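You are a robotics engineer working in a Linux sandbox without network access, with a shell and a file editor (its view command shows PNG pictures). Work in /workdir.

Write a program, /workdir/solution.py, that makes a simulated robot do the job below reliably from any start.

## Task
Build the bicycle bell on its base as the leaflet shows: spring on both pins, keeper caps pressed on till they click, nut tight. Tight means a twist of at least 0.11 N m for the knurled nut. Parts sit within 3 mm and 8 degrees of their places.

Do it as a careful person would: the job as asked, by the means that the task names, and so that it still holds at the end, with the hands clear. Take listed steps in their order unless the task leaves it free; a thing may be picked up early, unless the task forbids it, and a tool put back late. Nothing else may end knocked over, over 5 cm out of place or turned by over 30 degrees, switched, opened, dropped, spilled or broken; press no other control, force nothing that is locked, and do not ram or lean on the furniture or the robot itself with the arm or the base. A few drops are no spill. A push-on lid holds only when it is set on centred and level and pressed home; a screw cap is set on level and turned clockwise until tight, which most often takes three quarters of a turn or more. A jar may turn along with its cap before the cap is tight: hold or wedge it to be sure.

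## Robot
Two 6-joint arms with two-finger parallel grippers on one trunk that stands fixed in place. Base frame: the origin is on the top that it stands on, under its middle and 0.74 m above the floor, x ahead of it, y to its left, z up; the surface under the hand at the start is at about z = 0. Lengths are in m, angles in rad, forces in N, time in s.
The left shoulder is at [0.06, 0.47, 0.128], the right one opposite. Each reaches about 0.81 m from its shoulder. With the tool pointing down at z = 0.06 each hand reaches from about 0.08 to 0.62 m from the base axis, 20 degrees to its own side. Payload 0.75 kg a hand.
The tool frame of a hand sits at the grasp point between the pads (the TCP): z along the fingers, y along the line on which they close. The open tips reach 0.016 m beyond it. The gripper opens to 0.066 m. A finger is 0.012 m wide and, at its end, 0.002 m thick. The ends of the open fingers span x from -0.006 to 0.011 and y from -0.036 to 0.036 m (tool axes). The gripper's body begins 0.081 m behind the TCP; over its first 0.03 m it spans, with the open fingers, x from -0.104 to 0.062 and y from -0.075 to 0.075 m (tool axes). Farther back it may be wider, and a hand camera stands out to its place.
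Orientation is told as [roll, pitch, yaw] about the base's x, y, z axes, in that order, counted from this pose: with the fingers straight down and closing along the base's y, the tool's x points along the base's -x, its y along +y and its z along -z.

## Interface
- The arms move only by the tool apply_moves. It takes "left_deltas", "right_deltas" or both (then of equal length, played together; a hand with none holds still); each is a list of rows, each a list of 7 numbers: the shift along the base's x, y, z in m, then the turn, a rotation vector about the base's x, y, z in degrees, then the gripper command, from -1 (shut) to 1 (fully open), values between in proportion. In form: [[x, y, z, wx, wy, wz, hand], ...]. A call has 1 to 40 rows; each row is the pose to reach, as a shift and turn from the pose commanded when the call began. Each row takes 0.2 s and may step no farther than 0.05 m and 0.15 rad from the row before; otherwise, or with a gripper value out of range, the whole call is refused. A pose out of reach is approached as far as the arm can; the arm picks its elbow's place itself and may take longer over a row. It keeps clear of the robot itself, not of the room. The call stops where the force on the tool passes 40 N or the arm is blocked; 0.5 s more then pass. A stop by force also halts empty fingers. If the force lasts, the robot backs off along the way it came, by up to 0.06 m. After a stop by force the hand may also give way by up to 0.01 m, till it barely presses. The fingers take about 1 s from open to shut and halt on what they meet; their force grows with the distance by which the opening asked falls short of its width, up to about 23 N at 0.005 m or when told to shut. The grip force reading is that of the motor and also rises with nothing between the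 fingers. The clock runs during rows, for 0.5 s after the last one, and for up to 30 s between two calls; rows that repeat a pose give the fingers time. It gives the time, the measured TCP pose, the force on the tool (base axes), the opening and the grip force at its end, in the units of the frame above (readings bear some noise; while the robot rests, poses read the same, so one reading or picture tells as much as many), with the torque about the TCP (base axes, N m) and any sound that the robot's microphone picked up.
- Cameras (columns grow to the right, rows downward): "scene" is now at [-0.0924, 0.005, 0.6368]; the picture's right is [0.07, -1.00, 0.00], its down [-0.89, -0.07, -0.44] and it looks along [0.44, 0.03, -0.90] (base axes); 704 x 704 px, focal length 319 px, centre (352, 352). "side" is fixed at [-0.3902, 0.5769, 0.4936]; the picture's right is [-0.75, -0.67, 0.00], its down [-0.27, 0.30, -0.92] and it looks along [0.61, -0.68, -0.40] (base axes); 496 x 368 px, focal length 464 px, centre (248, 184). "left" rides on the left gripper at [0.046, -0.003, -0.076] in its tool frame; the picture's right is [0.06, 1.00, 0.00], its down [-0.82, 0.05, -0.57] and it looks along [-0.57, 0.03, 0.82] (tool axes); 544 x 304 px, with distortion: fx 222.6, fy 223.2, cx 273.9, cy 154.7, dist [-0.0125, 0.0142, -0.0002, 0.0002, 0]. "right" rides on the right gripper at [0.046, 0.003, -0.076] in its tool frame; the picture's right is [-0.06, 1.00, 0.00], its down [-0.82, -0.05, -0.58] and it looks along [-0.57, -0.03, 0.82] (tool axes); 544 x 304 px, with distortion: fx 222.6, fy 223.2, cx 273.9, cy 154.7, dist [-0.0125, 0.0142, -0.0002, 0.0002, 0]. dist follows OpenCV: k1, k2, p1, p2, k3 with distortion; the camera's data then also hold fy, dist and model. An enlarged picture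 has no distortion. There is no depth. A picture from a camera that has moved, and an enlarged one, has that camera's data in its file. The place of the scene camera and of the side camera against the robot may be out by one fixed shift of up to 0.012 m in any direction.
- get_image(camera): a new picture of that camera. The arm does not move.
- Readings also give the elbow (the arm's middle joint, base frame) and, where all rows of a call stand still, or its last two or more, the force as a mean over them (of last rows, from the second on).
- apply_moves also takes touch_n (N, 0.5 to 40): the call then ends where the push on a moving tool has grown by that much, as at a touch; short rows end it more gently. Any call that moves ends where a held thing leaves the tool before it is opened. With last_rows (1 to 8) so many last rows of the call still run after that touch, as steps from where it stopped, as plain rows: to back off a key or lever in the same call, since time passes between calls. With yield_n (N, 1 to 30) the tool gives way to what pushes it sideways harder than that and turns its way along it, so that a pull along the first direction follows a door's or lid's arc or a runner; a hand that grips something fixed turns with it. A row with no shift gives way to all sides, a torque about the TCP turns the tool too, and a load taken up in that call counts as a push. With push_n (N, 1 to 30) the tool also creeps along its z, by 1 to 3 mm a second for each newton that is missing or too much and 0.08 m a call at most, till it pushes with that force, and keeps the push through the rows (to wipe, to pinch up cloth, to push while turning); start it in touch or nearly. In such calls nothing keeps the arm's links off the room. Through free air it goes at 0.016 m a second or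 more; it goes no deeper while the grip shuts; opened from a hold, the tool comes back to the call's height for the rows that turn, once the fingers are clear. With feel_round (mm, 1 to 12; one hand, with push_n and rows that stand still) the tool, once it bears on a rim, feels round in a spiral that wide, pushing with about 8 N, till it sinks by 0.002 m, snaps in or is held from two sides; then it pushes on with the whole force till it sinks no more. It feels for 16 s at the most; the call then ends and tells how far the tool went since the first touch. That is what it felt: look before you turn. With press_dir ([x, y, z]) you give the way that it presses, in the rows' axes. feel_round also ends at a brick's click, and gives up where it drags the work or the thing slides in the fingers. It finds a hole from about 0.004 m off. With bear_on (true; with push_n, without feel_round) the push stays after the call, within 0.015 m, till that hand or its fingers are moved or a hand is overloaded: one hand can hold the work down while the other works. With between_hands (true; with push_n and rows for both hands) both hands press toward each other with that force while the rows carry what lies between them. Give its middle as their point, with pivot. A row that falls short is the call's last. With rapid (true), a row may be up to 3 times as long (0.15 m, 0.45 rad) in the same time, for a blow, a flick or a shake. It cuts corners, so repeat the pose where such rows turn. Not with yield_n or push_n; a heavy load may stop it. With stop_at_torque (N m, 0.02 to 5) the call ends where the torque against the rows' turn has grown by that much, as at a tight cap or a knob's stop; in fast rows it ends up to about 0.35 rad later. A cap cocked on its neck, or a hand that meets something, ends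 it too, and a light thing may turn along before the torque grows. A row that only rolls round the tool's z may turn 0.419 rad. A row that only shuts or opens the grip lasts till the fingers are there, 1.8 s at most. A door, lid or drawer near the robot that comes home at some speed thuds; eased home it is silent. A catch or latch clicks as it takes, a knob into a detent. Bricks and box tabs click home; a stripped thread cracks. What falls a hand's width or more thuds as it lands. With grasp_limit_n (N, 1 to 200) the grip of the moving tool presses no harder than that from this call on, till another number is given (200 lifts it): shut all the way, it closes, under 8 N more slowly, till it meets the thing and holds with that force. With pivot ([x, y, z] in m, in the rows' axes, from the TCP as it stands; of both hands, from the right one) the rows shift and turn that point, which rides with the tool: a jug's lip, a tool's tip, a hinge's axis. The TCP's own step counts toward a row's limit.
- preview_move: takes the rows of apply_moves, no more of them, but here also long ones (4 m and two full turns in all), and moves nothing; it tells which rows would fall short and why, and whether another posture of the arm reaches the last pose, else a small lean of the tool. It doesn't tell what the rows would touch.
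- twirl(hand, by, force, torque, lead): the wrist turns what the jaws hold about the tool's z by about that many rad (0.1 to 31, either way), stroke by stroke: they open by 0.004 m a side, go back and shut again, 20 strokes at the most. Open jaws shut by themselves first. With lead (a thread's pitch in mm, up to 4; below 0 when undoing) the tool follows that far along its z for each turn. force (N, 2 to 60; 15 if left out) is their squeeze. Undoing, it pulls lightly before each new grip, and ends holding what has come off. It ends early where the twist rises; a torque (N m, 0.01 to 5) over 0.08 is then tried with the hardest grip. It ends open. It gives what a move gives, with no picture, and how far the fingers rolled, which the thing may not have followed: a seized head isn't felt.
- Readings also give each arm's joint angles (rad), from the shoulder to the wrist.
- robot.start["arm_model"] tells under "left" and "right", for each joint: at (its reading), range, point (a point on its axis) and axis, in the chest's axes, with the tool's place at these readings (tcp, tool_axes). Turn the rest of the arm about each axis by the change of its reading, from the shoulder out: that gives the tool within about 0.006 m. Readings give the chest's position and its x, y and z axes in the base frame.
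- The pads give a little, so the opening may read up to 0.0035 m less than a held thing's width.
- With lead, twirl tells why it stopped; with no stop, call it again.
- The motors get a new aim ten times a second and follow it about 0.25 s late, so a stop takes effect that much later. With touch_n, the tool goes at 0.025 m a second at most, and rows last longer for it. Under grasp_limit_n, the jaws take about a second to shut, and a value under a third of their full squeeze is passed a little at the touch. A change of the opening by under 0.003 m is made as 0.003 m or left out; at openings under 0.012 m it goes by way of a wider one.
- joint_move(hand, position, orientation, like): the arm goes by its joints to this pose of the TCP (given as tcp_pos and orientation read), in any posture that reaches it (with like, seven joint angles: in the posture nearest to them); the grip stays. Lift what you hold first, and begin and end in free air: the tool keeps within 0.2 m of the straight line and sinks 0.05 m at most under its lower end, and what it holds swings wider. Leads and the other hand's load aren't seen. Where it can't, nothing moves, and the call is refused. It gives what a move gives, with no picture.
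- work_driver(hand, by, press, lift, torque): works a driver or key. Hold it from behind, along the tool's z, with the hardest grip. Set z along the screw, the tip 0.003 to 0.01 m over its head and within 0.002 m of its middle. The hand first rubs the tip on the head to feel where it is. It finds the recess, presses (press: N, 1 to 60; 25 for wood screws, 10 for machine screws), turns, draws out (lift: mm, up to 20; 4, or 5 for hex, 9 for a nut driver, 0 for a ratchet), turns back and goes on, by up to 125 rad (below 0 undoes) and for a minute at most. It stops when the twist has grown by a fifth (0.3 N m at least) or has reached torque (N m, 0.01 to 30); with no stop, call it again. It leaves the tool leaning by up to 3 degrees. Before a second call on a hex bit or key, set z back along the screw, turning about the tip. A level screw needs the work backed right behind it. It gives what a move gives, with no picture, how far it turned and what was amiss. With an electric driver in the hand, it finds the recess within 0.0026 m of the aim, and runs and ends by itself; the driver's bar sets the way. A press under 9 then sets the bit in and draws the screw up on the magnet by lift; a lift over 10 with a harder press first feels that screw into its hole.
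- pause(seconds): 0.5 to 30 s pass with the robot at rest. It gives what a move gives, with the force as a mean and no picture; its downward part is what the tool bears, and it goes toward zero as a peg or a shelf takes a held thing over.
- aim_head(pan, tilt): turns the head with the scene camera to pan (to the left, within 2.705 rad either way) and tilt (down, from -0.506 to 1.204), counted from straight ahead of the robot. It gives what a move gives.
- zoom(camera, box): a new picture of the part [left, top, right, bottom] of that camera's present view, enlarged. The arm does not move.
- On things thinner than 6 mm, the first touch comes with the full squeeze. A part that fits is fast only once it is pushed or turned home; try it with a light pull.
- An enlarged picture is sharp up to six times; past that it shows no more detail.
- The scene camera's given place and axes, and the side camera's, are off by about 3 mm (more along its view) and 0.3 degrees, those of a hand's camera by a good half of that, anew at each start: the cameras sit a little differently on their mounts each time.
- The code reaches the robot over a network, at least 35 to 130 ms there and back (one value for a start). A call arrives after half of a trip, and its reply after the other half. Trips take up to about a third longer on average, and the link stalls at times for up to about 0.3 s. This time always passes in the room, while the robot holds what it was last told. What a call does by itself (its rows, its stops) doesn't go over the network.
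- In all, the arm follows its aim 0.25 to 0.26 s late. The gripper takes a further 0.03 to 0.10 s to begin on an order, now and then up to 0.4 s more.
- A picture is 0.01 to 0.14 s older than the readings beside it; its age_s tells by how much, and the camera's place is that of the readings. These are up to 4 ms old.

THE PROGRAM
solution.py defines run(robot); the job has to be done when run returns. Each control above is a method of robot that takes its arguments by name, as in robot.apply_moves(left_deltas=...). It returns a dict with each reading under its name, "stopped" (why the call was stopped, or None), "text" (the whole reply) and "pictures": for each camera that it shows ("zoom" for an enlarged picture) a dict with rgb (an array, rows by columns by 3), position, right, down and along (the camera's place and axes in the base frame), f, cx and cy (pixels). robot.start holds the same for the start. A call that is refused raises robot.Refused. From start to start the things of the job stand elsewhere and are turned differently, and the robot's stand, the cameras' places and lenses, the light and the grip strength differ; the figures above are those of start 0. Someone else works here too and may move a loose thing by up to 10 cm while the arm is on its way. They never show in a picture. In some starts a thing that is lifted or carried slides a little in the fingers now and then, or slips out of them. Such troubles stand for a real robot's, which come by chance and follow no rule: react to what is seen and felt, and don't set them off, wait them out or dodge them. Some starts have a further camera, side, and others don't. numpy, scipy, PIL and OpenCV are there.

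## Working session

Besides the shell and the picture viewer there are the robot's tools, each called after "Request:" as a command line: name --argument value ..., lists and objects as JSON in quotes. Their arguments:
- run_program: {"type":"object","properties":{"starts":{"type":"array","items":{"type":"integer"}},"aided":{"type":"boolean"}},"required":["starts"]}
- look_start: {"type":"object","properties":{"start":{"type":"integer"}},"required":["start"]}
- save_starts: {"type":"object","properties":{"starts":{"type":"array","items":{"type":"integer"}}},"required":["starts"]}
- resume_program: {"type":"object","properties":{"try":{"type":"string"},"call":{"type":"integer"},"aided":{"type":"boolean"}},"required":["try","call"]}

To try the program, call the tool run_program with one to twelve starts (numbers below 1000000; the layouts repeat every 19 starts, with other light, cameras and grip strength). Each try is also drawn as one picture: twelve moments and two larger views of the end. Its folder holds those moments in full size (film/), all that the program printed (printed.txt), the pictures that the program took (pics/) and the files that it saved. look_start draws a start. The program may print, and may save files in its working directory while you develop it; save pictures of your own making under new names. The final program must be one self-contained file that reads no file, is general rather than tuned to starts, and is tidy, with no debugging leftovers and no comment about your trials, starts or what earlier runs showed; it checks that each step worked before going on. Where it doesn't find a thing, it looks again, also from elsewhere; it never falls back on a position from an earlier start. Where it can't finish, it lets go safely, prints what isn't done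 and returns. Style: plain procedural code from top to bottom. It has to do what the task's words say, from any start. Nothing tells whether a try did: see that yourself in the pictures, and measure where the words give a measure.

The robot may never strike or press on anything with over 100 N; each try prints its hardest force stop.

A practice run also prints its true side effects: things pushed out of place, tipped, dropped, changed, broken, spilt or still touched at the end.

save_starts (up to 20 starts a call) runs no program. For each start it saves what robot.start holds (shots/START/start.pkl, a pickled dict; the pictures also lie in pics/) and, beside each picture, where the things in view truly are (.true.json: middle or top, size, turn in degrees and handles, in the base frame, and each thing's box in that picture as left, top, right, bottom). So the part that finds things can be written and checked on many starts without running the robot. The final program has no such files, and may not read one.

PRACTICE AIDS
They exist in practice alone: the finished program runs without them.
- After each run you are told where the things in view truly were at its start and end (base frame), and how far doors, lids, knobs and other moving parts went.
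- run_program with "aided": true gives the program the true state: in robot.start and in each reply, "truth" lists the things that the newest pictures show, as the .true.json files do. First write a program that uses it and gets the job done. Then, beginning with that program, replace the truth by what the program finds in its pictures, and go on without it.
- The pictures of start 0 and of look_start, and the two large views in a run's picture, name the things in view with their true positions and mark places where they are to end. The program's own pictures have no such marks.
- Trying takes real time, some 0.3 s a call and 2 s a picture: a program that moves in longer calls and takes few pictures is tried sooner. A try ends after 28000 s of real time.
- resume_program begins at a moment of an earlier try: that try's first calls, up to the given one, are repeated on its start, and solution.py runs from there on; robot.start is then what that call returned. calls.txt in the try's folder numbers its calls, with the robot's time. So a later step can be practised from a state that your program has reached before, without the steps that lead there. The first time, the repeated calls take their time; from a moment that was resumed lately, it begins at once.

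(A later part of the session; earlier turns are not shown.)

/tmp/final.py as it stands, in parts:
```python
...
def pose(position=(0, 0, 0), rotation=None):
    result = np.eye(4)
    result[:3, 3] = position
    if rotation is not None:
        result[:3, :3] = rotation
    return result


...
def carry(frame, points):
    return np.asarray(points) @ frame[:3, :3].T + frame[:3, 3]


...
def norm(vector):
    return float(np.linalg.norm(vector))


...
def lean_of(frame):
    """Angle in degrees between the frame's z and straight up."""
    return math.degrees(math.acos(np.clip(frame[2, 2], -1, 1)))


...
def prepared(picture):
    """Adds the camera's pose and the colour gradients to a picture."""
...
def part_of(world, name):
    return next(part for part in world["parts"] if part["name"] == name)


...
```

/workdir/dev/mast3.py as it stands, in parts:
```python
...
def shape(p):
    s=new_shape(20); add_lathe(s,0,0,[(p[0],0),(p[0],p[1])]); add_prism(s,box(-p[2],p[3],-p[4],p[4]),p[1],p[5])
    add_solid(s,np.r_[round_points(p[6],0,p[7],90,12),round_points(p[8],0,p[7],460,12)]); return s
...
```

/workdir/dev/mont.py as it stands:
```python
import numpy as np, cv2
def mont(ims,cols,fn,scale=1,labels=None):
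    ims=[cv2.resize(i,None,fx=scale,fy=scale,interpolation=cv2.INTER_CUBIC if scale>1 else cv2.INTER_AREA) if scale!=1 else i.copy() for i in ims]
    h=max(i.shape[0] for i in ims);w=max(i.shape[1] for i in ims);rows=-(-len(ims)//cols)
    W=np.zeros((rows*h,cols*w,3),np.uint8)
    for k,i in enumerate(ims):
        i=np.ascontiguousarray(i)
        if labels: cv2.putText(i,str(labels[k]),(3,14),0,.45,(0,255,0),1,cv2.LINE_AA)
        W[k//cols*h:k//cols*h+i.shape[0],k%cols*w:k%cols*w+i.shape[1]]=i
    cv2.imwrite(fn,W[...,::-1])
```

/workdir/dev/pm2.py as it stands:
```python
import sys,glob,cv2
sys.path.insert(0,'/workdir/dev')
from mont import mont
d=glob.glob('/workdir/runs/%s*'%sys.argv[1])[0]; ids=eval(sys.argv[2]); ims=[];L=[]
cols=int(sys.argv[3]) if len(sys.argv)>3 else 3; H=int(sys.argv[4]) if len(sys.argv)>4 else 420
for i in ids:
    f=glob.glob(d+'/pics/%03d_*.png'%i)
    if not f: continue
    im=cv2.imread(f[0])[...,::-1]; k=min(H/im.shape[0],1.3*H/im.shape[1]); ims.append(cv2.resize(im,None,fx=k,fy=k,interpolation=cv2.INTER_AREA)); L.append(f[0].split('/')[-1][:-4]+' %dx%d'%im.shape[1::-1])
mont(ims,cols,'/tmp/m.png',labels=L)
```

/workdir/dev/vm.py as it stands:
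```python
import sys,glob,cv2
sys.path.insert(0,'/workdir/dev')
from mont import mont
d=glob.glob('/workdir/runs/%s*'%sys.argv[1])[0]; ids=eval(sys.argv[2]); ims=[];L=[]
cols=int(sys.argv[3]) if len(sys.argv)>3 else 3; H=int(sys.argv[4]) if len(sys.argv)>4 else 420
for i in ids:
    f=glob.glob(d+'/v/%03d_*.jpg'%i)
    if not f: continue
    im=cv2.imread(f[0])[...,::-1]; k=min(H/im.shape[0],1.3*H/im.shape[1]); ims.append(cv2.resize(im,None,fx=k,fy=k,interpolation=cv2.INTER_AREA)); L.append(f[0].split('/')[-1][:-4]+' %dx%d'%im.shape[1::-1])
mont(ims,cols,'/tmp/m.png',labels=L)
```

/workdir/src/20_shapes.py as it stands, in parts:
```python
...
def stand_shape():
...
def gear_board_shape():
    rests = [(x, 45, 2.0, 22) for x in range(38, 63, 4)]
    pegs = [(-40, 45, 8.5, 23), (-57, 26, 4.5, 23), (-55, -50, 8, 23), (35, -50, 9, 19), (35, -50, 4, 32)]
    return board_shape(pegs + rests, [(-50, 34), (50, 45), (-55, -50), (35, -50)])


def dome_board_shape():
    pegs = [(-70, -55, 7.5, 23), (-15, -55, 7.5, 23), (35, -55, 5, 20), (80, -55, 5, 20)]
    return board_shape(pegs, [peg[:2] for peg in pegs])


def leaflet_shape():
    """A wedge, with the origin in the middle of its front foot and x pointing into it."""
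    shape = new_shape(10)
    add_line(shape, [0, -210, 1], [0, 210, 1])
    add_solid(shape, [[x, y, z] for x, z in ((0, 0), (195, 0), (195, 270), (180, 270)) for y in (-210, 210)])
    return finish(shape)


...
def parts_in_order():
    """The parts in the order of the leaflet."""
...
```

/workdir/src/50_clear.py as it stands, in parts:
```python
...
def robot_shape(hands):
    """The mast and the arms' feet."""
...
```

View /tmp/m.png

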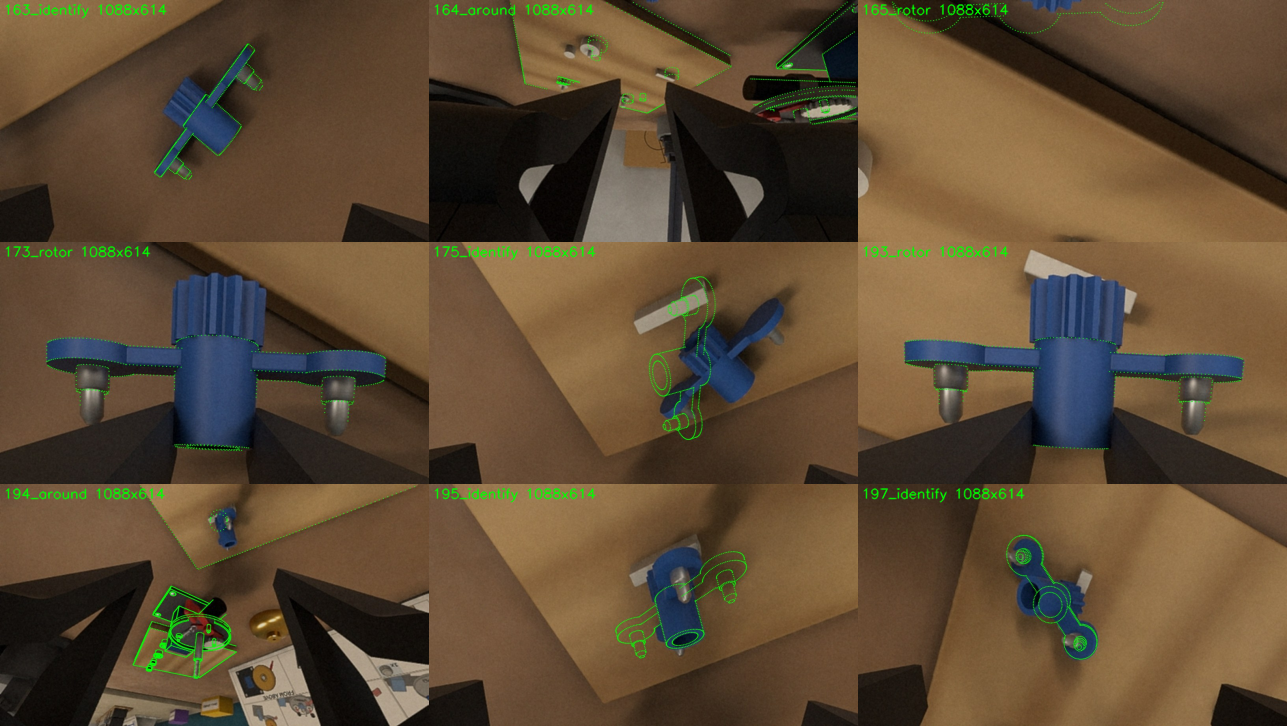

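```bash
cd /workdir; sed -n '625,673p' runs/031_start8/dbg.txt | cut -c1-330 | grep -v "   rise"; echo; grep -n "MISHAP" runs/031_start2/dbg.txt; n=$(grep -n "MISHAP" runs/031_start2/dbg.txt | head -1 | cut -d: -f1); sed -n "$((n-45)),$((n+4))p" runs/031_start2/dbg.txt | cut -c1-430 | grep -v "   rise"
```

```text
  [v120 ring]
  part first ring 0.65 [-0.13 -0.24 -0.39 -0.49 -0.62  0.91]
  [v121 fixed]
  fixed 0.54 [-0.08 -0.12 -0.13  0.04  0.01  0.08] [ 0.86 -0.51  0.31] [ 0.06 -0.39 -2.71]
  at [-0.26  0.42 17.12 -0.42 -0.38  0.87]
   sink 3.0 [ 0.67  0.12 -7.34] [ 0.36  0.39 -0.41] F2
   sink 2.6 [-0.33  0.17 -4.24] [ 0.36  0.39 -0.41] F2
   sink 2.0 [ 0.09  0.21 -1.04] [ 0.3   0.39 -0.3 ] F2
   sink 1.0 [-0.02  0.12 -0.74] [ 0.3   0.39 -0.3 ] F3
   sink 3.1 [-0.02  0.12 -6.14] [ 0.3   0.39 -0.3 ] F3
   sink 2.5 [-0.22  0.15 -3.44] [ 0.3   0.39 -0.3 ] F3
   sink 3.4 [-0.36  0.07 -0.44] [ 0.42  0.38 -0.3 ] F3
  short 0.44
  seated True [-0.02 -0.38  0.82 -0.42 -0.38  0.3 ]
  open True [-0.09 -0.07 -0.79]
  [v122 fixed]
  fixed 0.53 [-0.13  0.01  0.24 -0.18  0.14  0.33] [ 0.96 -0.36  0.42] [ 0.06 -0.44 -2.79]
  [v123 fixed]
  fixed 0.61 [ 0.01  0.08 -0.1   0.16 -0.13 -0.32] [ 0.99 -0.63  0.24] [ 0.22 -0.28 -3.12]
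  [v124 rotor]
  part rotor 0.67 [-0.05 -0.33  0.32 -1.63 -0.06 -0.11]
  [v125 ring]
  part first ring 0.59 [-0.14 -0.74 -2.59 -0.44  1.04  0.22]
  [v126 ring]
  part first ring 0.69 [-0.18 -1.07 -3.15 -2.97  1.71 -0.01]
  off first ring [-0.18 -1.07 -3.15] 0 3.43
  TRUTH bell yaw 89.9 lever [0.139, -0.071] z[0.078, 0.095] y87 t0; spring [0.149, -0.04] z[0.078, 0.084] y-93 t0; gear [0.109, -0.04] z[0.078, 0.087] y66 t0; rotor [0.13, -0.04] z[0.077, 0.105] y-91 t2; ring [0.13, -0.019] z[0.091, 0.094] y43 t2
  travel left 5 [27. 37. 56. 36.] [27. 36.]
  [v127 around]
  around 0.52 1984 [-1.49  1.3  -2.45  0.23 -0.64 -0.36]
  [v128 fixed]
  fixed 0.53 [-0.46 -0.37  2.51  0.2   0.01  0.36] [ 1.48 -1.91  2.3 ] [-0.58 -0.57 -2.44]
  [v129 fixed]
  fixed 0.72 [ 0.14  0.23 -0.34 -0.37  0.53 -0.11] [ 2.06 -1.18 -0.29] [-0.6  -0.76 -2.8 ]
  [v130 rotor]
  part rotor 0.59 [-0.04 -0.36  0.31 -1.4   0.08  0.15]
  [v131 ring]
  part first ring 0.73 [ 0.51  0.98 -3.52 -1.3   0.55  0.02]
  [v132 ring]
  part first ring 0.76 [ 0.66  1.29 -4.54  0.45 -0.15  0.  ]
  off first ring [ 0.51  0.98 -3.52] 0 1.41
MISHAP first ring it does not sit at its place

746:MISHAP second ring it does not sit at its place
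  at [ 0.42  1.23 20.6   0.85  0.67 -1.3 ]
   sink 4.2 [-0.21  0.39 -6.31] [-0.37 -0.31  0.73] F0
   sink 2.2 [-0.21  0.49 -3.07] [-0.09 -0.48  0.81] F1
   sink 2.0 [ 0.    0.5  -2.27] [-0.09 -0.39  0.89] F3
   sink 2.3 [ 0.05  0.4  -0.37] [-0.09 -0.4   0.77] F3
   sink 3.0 [ 0.27  0.16 -5.17] [-0.09 -0.4   0.77] F2
   sink 2.5 [-0.44  0.5  -1.97] [-0.09 -0.4   0.77] F4
   sink 2.0 [-0.18  0.42  0.43] [-0.09 -0.39  0.89] F3
  short -0.43
  seated True [ 0.56 -0.   -0.01  0.09  0.39 -0.89]
  open True [-0.03 -0.11 -0.82]
  [v132 fixed]
  fixed 0.47 [-0.31 -0.02  0.15 -0.09 -0.07 -0.62] [-0.58 -3.17 -0.38] [-0.4   0.23 -0.63]
  [v133 fixed]
  fixed 0.68 [-0.24  0.04 -0.78  0.06  0.19  0.18] [-0.33 -3.25 -0.5 ] [-0.31  0.17 -0.  ]
  [v134 rotor]
  part rotor 0.56 [ 0.42  0.28  0.57 -0.03 -0.3   0.26]
  [v135 ring]
  part second ring 0.68 [ 0.11 -0.   -2.71 -1.17 -0.88  0.12]
  [v136 ring]
  part second ring 0.69 [ 0.11  0.05 -3.01 -1.04 -1.29  0.04]
  off second ring [ 0.11 -0.   -2.71] 0 1.47
  TRUTH bell yaw -89.9 lever [0.312, 0.121] z[0.078, 0.095] y-93 t0; spring [0.301, 0.09] z[0.078, 0.084] y-93 t0; gear [0.341, 0.09] z[0.078, 0.087] y-130 t0; rotor [0.32, 0.09] z[0.078, 0.104] y-89 t0; ring [0.321, 0.069] z[0.092, 0.095] y-157 t0; ring [0.32, 0.111] z[0.092, 0.095] y135 t0
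  travel right 4 [29. 40. 29.] [29. 29.]
  [v137 around]
  around 0.52 1083 [ 1.25  1.12 -1.8  -0.4   0.51  0.3 ]
  [v138 fixed]
  fixed 0.47 [ 0.03  0.11  1.99  0.02 -0.19  0.1 ] [-0.82 -3.73  1.99] [-0.8  -0.44 -0.49]
  [v139 fixed]
  fixed 0.6 [ 0.01  0.03 -0.66  0.18 -0.17 -0.37] [-0.55 -3.79  0.03] [-0.64 -0.33 -0.6 ]
  [v140 rotor]
  part rotor 0.61 [-0.04  0.18  0.37 -0.35 -0.13  0.01]
  [v141 ring]
  part second ring 0.68 [ 0.38  0.42 -2.79 -1.    0.07  0.06]
  [v142 ring]
  part second ring 0.67 [ 0.4   0.7  -3.65  0.14  0.03 -0.  ]
  off second ring [ 0.38  0.42 -2.79] 0 1.0
MISHAP second ring it does not sit at its place
#### checkpoint 563 second ring t=520
== plan second ring left 0.0
  travel right 4 [ 40.  58. 121.] [ 40. 121.]
  travel left 4 [118.  56.  17.] [118.  17.]
```

```bash
cd /workdir; python dev/vm.py 031_start8 "[125,131]" 2 420; cp /tmp/m.png /tmp/m1.png; python dev/vm.py 031_start2 "[135,141]" 2 420; python -c "
import cv2,numpy as np
cv2.imwrite('/tmp/m.png',np.vstack([cv2.imread('/tmp/m1.png'),cv2.imread('/tmp/m.png')]))"; grep -h "  off .*ring" runs/031_start*/dbg.txt | cut -c1-70
```

```text
  off spring [0.37 0.44 3.55 0.46 0.43 3.46] 0.16 1.12
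  off spring [-0.07  0.66  0.34  0.38  0.63  0.38] 0.79 0.43
  off first ring [-0.02 -0.54 -0.13] 0 1.44
  off second ring [ 0.27 -0.48 -0.1 ] 0 0.94
  off spring [ 0.26 -0.04  3.28  0.35 -0.04  3.25] 0.15 0.59
  off spring [-0.07  0.07  0.53  0.02  0.06  0.54] 0.16 0.18
  off first ring [ 0.14 -0.05 -0.97] 0 1.99
  off second ring [ 0.11  0.37 -0.55] 0 1.27
  off spring [ 0.35 -0.38  3.08  0.54 -0.39  3.48] 0.34 1.8
  off spring [ 0.44 -0.28  0.66  0.38 -0.27  0.64] -0.12 0.43
  off first ring [ 0.03 -0.47 -0.8 ] 0 1.32
  off second ring [ 0.19 -0.48 -0.19] 0 2.05
  off spring [ 0.69 -1.7   4.78  2.12 -1.75  6.11] 2.34 8.31
  off spring [ 0.44 -0.17  5.38  0.77 -0.19  5.56] 0.58 0.46
  off spring [-0.01  0.67 -0.02  0.16  0.66  0.01] 0.29 0.06
  off first ring [ 0.04  0.74 -1.01] 0 1.68
  off second ring [ 0.11 -0.3  -1.27] 0 1.5
  off spring [ 0.06 -0.6   3.66  0.18 -0.61  3.6 ] 0.2 0.66
  off spring [-0.07 -0.81  0.65  0.49 -0.84  0.51] 0.99 0.52
  off first ring [ 0.47 -0.51 -0.99] 0 1.89
  off second ring [ 0.11 -0.   -2.71] 0 1.47
  off second ring [ 0.38  0.42 -2.79] 0 1.0
  off second ring [ 0.01 -0.1  -0.63] 0 1.85
  off spring [-0.13  0.01  3.06  0.28 -0.02  3.6 ] 0.72 1.1
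  off spring [ 0.1  -0.46  0.21 -0.02 -0.45  0.34] -0.21 0.47
  off first ring [ 0.01  2.48 -3.78] 0 2.53
  off first ring [ 0.06  0.48 -1.96] 0 0.64
  off second ring [ 0.24  1.01 -1.14] 0 2.77
  off spring [ 0.61 -0.16  3.71  0.48 -0.15  3.83] 0.24 0.23
  off spring [ 0.51 -0.12  0.34  0.27 -0.1   0.32] 0.42 0.75
  off first ring [-0.18 -1.07 -3.15] 0 3.43
  off first ring [ 0.51  0.98 -3.52] 0 1.41
  off first ring [-0.03 -1.23 -3.3 ] 0 3.35
  off first ring [ 0.55  0.85 -3.78] 0 1.34
  off first ring [ 0.19  1.5  -2.86] 0 0.85
  off first ring [ 0.61  0.   -2.02] 0 1.07
  off second ring [ 0.08  0.41 -0.48] 0 0.58
  off spring [0.74 0.32 3.49 0.56 0.33 3.44] -0.32 1.06
  off spring [1.05 0.14 0.14 0.3  0.21 0.26] -1.32 0.65
  off first ring [-0.32  1.12 -3.53] 0 0.64
  off first ring [-0.39  0.25  0.11] 0 1.26
  off second ring [-0.03  0.36 -0.47] 0 0.83
```

View /tmp/m.png

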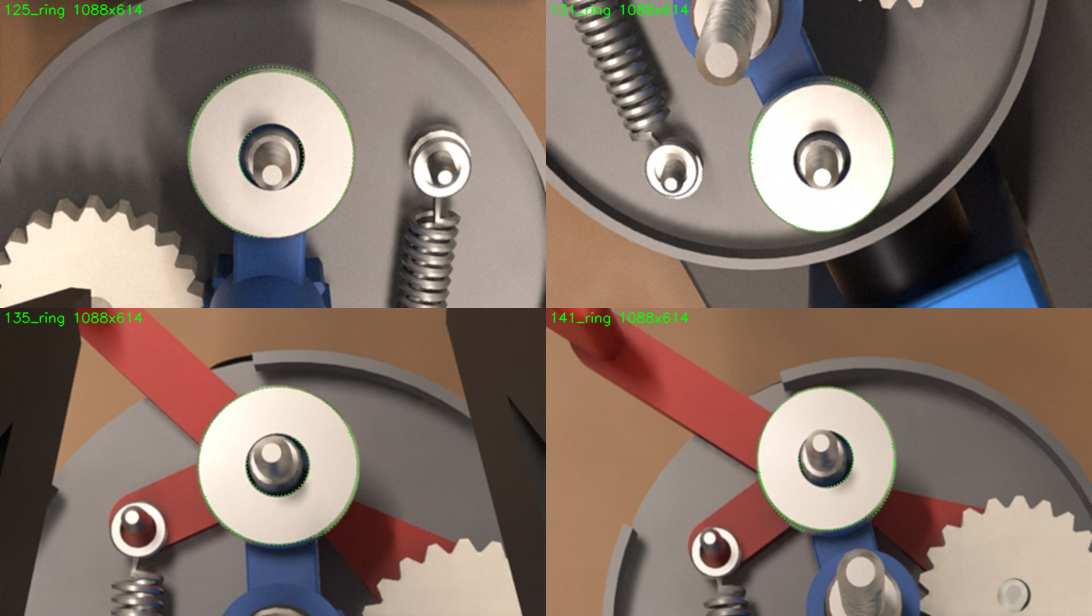

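```bash
cd /workdir; sed -n '1,58p' runs/031_start14/dbg.txt | grep -v travel | cut -c1-120 | paste -sd' ' | tr -s ' '; sed -n '1207,1268p' runs/031_start14/dbg.txt | grep "identify" | paste -sd' '; ls runs/031_start14/pics | head -30 | paste -sd' '
```

```text
stand 0.43 board 3.87 0.5 board 2.4 0.42 board 3.82 0.52 board 2.45 0.48 board 4.0 0.53 board 3.39 0.08 board 2.89 0.07 board 2.86 0.09 [v1 fingers] fingers 0.78 [ 3.96 0.52 18.01] [v2 fingers] fingers 0.8 [ 5.88 -0.65 15.06] [v3 identify] identify rotor scene [203. -75. 13.] 0 0.71 | true [204. -74. 13.] 0 [v4 identify] identify rotor scene [203. -75. 13.] 0 0.71 | true [204. -74. 13.] 0 [v5 identify] identify dome scene [ 378. -111. 20.] 4 0.59 | true [ 378. -109. 21.] 5 [v6 identify] identify dome scene [ 378. -111. 20.] 4 0.6 | true [ 378. -109. 21.] 5 [v7 around] around 0.52 1350 [-3.71 -6.09 -0.11 -2.18 -0.69 0.03] [v8 fixed] fixed 0.48 [ 0.09 -0.15 0.13 -0.13 -0.01 -0.31] [ 2.93 8.44 -2.16] [ 0.43 2.24 -0.03] [v9 fixed] fixed 0.6 [ 0.11 -0.09 -0.17 -0.02 -0.52 0.24] [ 2.69 8.29 -2.23] [0.48 2.36 0.28] [v10 around] around 0.49 1518 [-1.52 -2.41 0.6 2. 0.76 0.62] [v11 fixed] fixed 0.6 [ 0.35 -0.57 0.8 -0.08 -0.29 0.21] [ 2.94 -0.11 -2.06] [-1.65 1.36 -0.62] [v12 fixed] fixed 0.64 [-0. 0.09 -0. -0.03 0.12 -0.18] [ 3.09 0.33 -2.85] [-1.35 1.44 -0.82] [v13 around] around 0.49 1528 [ 3.35 2.6 -0.84 0.27 0.66 0.44] [v14 identify] identify nut right [ -47. -237. 10.] 26 0.18 | true [ 242. -427. 7.] 0 [v15 identify] identify nut right [ -85. -234. 7.] 158 0.25 | true [ 242. -427. 7.] 0 [v16 identify] identify nut right [ -73. -194. 8.] 97 0.18 | true [ 242. -427. 7.] 0 [v17 identify] identify nut right [ -85. -118. 7.] 160 0.17 | true [ 242. -427. 7.] 0 [v18 identify] identify nut right [-56. 108. 7.] 0 0.18 | true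 [ 242. -427. 7.] 0 [v19 around] around 0.46 2794 [ 1.53 -0.89 -0.2 0.61 0.02 -0.97] [v20 identify] identify nut right [177. 486. 7.] 163 0.42 | true [ 242. -427. 7.] 0 #### checkpoint 56 way t=84
  [v228 identify]   identify nut left [179. 487.   7.] 0 0.04 | true [ 242. -427.    7.] 0   [v230 identify]   identify nut left [167. 483.  23.] 75 0.44 | true [ 242. -427.    7.] 0   [v234 identify]   identify nut left [175. 488.   8.] 93 0.31 | true [ 242. -427.    7.] 0   [v236 identify]   identify nut left [175. 486.   8.] 93 0.3 | true [ 242. -427.    7.] 0   [v237 identify]   identify nut scene [ 241. -427.    7.] 0 0.61 | true [ 242. -427.    7.] 0   [v239 identify]   identify nut right [ 238. -424.    7.] 0 0.59 | true [ 242. -427.    7.] 0
000_left.json 000_left.png 000_right.json 000_right.png 000_scene.json 000_scene.png 000_side.json 000_side.png 005_scene.json 005_scene.png 006_zoom.json 006_zoom.png 007_zoom.json 007_zoom.png 008_zoom.json 008_zoom.png 009_zoom.json 009_zoom.png 010_zoom.json 010_zoom.png 011_zoom.json 011_zoom.png 014_scene.json 014_scene.png 015_zoom.json 015_zoom.png 016_zoom.json 016_zoom.png 017_zoom.json 017_zoom.png
```

```bash
cd /workdir; python dev/vm.py 031_start14 "[20,230,234,237,14,15]" 3 330; cp /tmp/m.png /tmp/m1.png; ls runs/031_start14/pics | grep png | sed -n '14,30p' | paste -sd' '; python dev/pm2.py 031_start14 "[24,25,26]" 3 330;  python -c "
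import cv2,numpy as np
a,b=cv2.imread('/tmp/m1.png'),cv2.imread('/tmp/m.png'); w=max(a.shape[1],b.shape[1])
cv2.imwrite('/tmp/m.png',np.vstack([np.pad(x,((0,0),(0,w-x.shape[1]),(0,0))) for x in (a,b)]))"
```

```text
016_zoom.png 017_zoom.png 018_zoom.png 019_zoom.png 020_zoom.png 021_zoom.png 022_zoom.png 023_zoom.png 024_zoom.png 025_zoom.png 026_zoom.png 027_zoom.png 028_zoom.png 030_zoom.png 031_zoom.png 035_zoom.png 036_zoom.png
```

View /tmp/m.png

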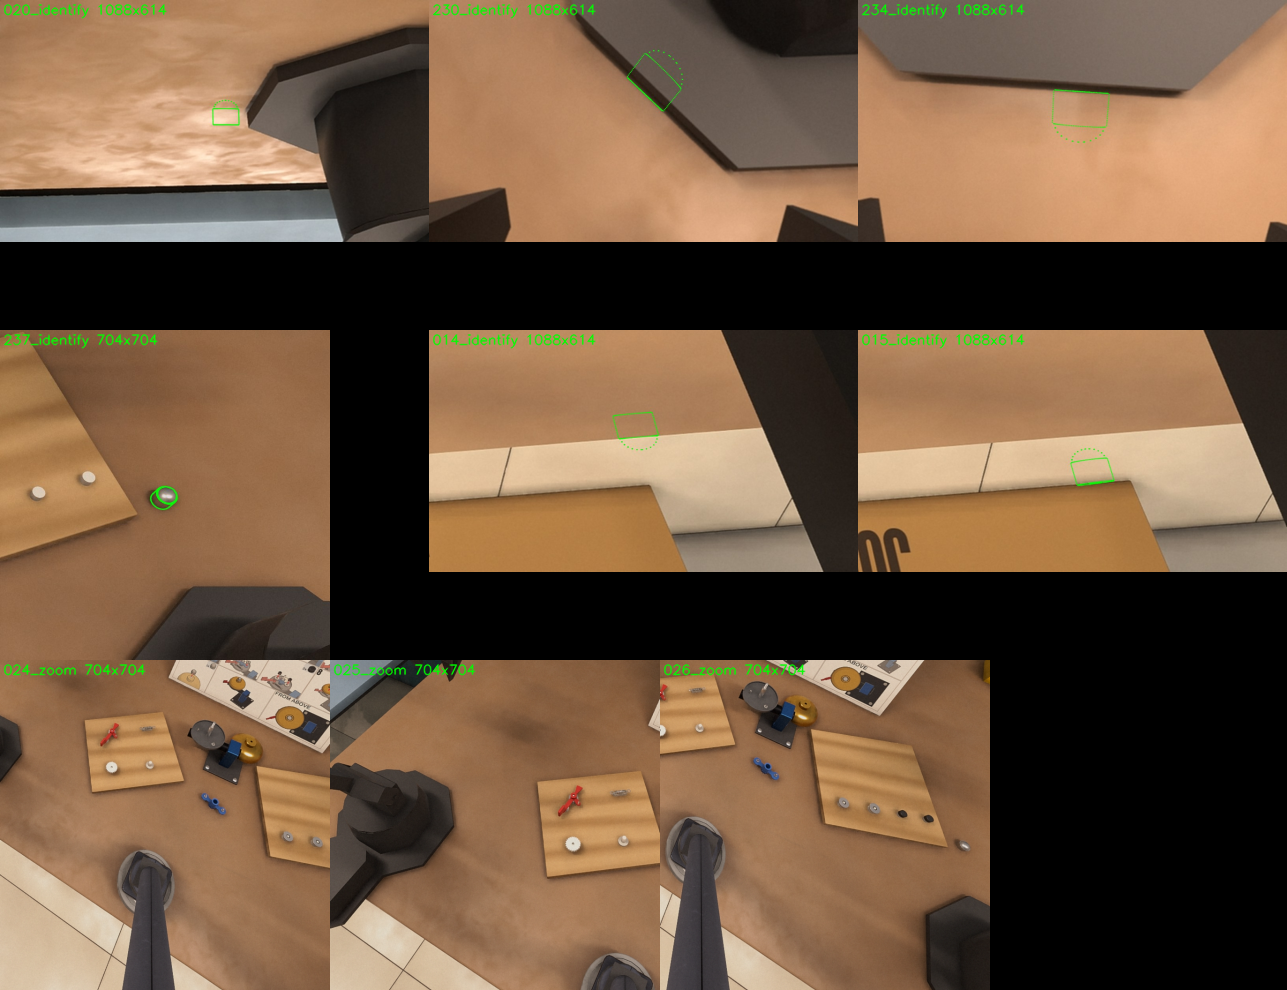

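```bash
cd /workdir; cp -r src /tmp/src_031; cat dev/ed.py; cat dev/rv.py; ls runs/031*/v/id_* | wc -l
cat > dev/idt.py <<'E'
# offline identify cases: case(file) -> world, part, view, record
exec(open('/workdir/dev/base.py').read())
import os
PARTS=parts_in_order(); _W={}
def loadview(f):
    d=pickle.load(open(f,'rb')); v=d['view']; F=v['frame']
    view=prepared(dict(v,rgb=cv2.imdecode(d['rgb'],1),right=F[:3,0],down=F[:3,1],along=F[:3,2],position=F[:3,3])); return view
def run_world(run):
    if run not in _W:
        w,_=pickle.load(open(sorted(glob.glob(run+'/ck_*.pkl'))[0],'rb'))
        _W[run]=w
    return _W[run]
SH=dict(stand=stand_shape(),gear=gear_board_shape(),dome=dome_board_shape(),leaflet=leaflet_shape())
def case(f):
    r=pickle.load(open(f,'rb')); run=os.path.dirname(os.path.dirname(f)); w0=run_world(run)
    view=loadview('%s/v/%03d.pkl'%(run,r['n']))
    old={(len(s['solids']),len(s['points'])):s for s,_ in w0['fixed']}
    def new(s): return SH['stand'] if s is w0['stand'] else SH['leaflet'] if s is w0['leaflet'] else SH['gear'] if s is w0['boards'][0] else SH['dome'] if s is w0['boards'][1] else robot_shape(w0['hands'].values())
    w=dict(w0,fixed=[(new(old[a,b]),F) for a,b,F in r['fixed']],bell=r['bell'],stand=SH['stand'],leaflet=SH['leaflet'],boards=[SH['gear'],SH['dome']])
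    w['parts']=[dict(p,frame=q['frame'],built=q['built'],pegged=bool(q.get('pegged',q['rest']))) for p,q in zip(PARTS,r['parts'])]
    for p in w['parts']:
        F=[F for s,F in w['fixed'] if p['rest'] and s is w['boards'][p['rest'][0]]]
        p['peg']=F[0]@pose(np.array(p['rest'][1:])*MM) if F else None
    w['lenses']={k:dict(l,table=r['table']) for k,l in w0['lenses'].items()}
    if r['finger']:
        h=dict(w['hands'][view['camera']],opening=r['finger'][0],read=r['finger'][1],offset=np.zeros(3),lean=np.eye(3),tips=np.zeros(3),held=None)
        w['hands']=dict(w['hands']); w['hands'][view['camera']]=h
    return w,part_of(w,r['part']),view,r
def verdict(part,frame,r):
    c=carry(frame,part['middle']); best=None
    for t in r['truth']:
        d=norm(np.array(t['centre'][:2])-c[:2]); dz=abs(t['centre'][2]-c[2]); dt=abs(lean_of(frame)-t['tilt'])
        if part['kind'] in('ring','spring'): dt=min(dt,abs(180-lean_of(frame)-t['tilt']))
        if best is None or d<best[0]: best=(d,dz,dt)
    if best is None or best[0]>.02: return 'false'
    return 'good' if best[0]<.013 and best[1]<.004 and best[2]<16 else 'posed'
E
cat > /tmp/t.py <<'E'
exec(open('/workdir/dev/idt.py').read())
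import collections
R=collections.defaultdict(list)
for f in sorted(glob.glob('runs/031*/v/id_*.pkl')):
    r=pickle.load(open(f,'rb')); p=[p for p in PARTS if p['name']==r['part']][0]
    R[p['kind'],verdict(p,r['frame'],r)].append(round(r['like'],2))
for k in sorted(R): print(k,len(R[k]),sorted(map(float,R[k]))[::max(1,len(R[k])//12)],max(R[k]))
E
python /tmp/t.py
```

```text
def sub(f,a,b,n=1):
    s=open('/workdir/src/'+f).read(); assert s.count(a)>=1,(f,a); open('/workdir/src/'+f,'w').write(s.replace(a,b) if n==0 else s.replace(a,b,n))
def between(f,a,b,new):
    s=open('/workdir/src/'+f).read(); i=s.index(a); j=s.index(b,i) if b else len(s); open('/workdir/src/'+f,'w').write(s[:i]+new+s[j:])
exec(open('/workdir/dev/base.py').read())
PARTS={p['kind']:p for p in parts_in_order()}
SH={len(s['points']):s for s in [p['shape'] for p in PARTS.values()]+[stand_shape(),dish_shape(),post_shape()]}
def loadv(run,i,opening=None):
    d=pickle.load(open(glob.glob('/workdir/runs/%s/v/%03d.pkl'%(run,i))[0],'rb')); v=d['view']; F=v['frame']
    view=prepared(dict(v,rgb=cv2.imdecode(d['rgb'],1),position=F[:3,3],right=F[:3,0],down=F[:3,1],along=F[:3,2]))
    covers=[(SH[n],f,s) for n,f,s in d['covers'][1:] if n in SH]
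    if opening is not None and d['covers']: covers=[(fingers_shape(opening),)+tuple(d['covers'][0][1:])]+covers
    return view,d['frames'],covers
215
('cap', 'false') 30 [0.01, 0.02, 0.02, 0.04, 0.05, 0.05, 0.13, 0.14, 0.17, 0.21, 0.23, 0.28, 0.31, 0.32, 0.36] 0.43
('cap', 'posed') 7 [0.03, 0.03, 0.04, 0.05, 0.73, 0.74, 0.76] 0.76
('dome', 'false') 3 [0.09, 0.09, 0.15] 0.15
('dome', 'good') 22 [0.59, 0.6, 0.6, 0.6, 0.61, 0.62, 0.62, 0.62, 0.63, 0.63, 0.63, 0.64, 0.64, 0.66, 0.67, 0.67, 0.68, 0.68, 0.71, 0.74, 0.75, 0.78] 0.78
('dome', 'posed') 1 [0.3] 0.3
('gear', 'false') 37 [0.07, 0.1, 0.11, 0.13, 0.14, 0.15, 0.16, 0.17, 0.18, 0.19, 0.21, 0.22, 0.42] 0.42
('gear', 'posed') 19 [0.09, 0.22, 0.42, 0.42, 0.43, 0.43, 0.43, 0.45, 0.46, 0.56, 0.56, 0.56, 0.56, 0.56, 0.56, 0.57, 0.57, 0.58, 0.59] 0.59
('lever', 'posed') 1 [0.49] 0.49
('nut', 'false') 13 [0.04, 0.15, 0.17, 0.17, 0.18, 0.18, 0.18, 0.22, 0.25, 0.3, 0.31, 0.42, 0.44] 0.44
('nut', 'good') 37 [0.38, 0.5, 0.58, 0.61, 0.63, 0.65, 0.66, 0.68, 0.74, 0.83, 0.86, 0.9, 0.93] 0.93
('ring', 'good') 3 [0.59, 0.64, 0.64] 0.64
('rotor', 'good') 26 [0.51, 0.51, 0.55, 0.65, 0.68, 0.7, 0.71, 0.71, 0.71, 0.72, 0.73, 0.74, 0.74] 0.74
('rotor', 'posed') 16 [0.09, 0.14, 0.15, 0.17, 0.17, 0.19, 0.19, 0.2, 0.2, 0.2, 0.2, 0.21, 0.22, 0.24, 0.27, 0.28] 0.28
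```

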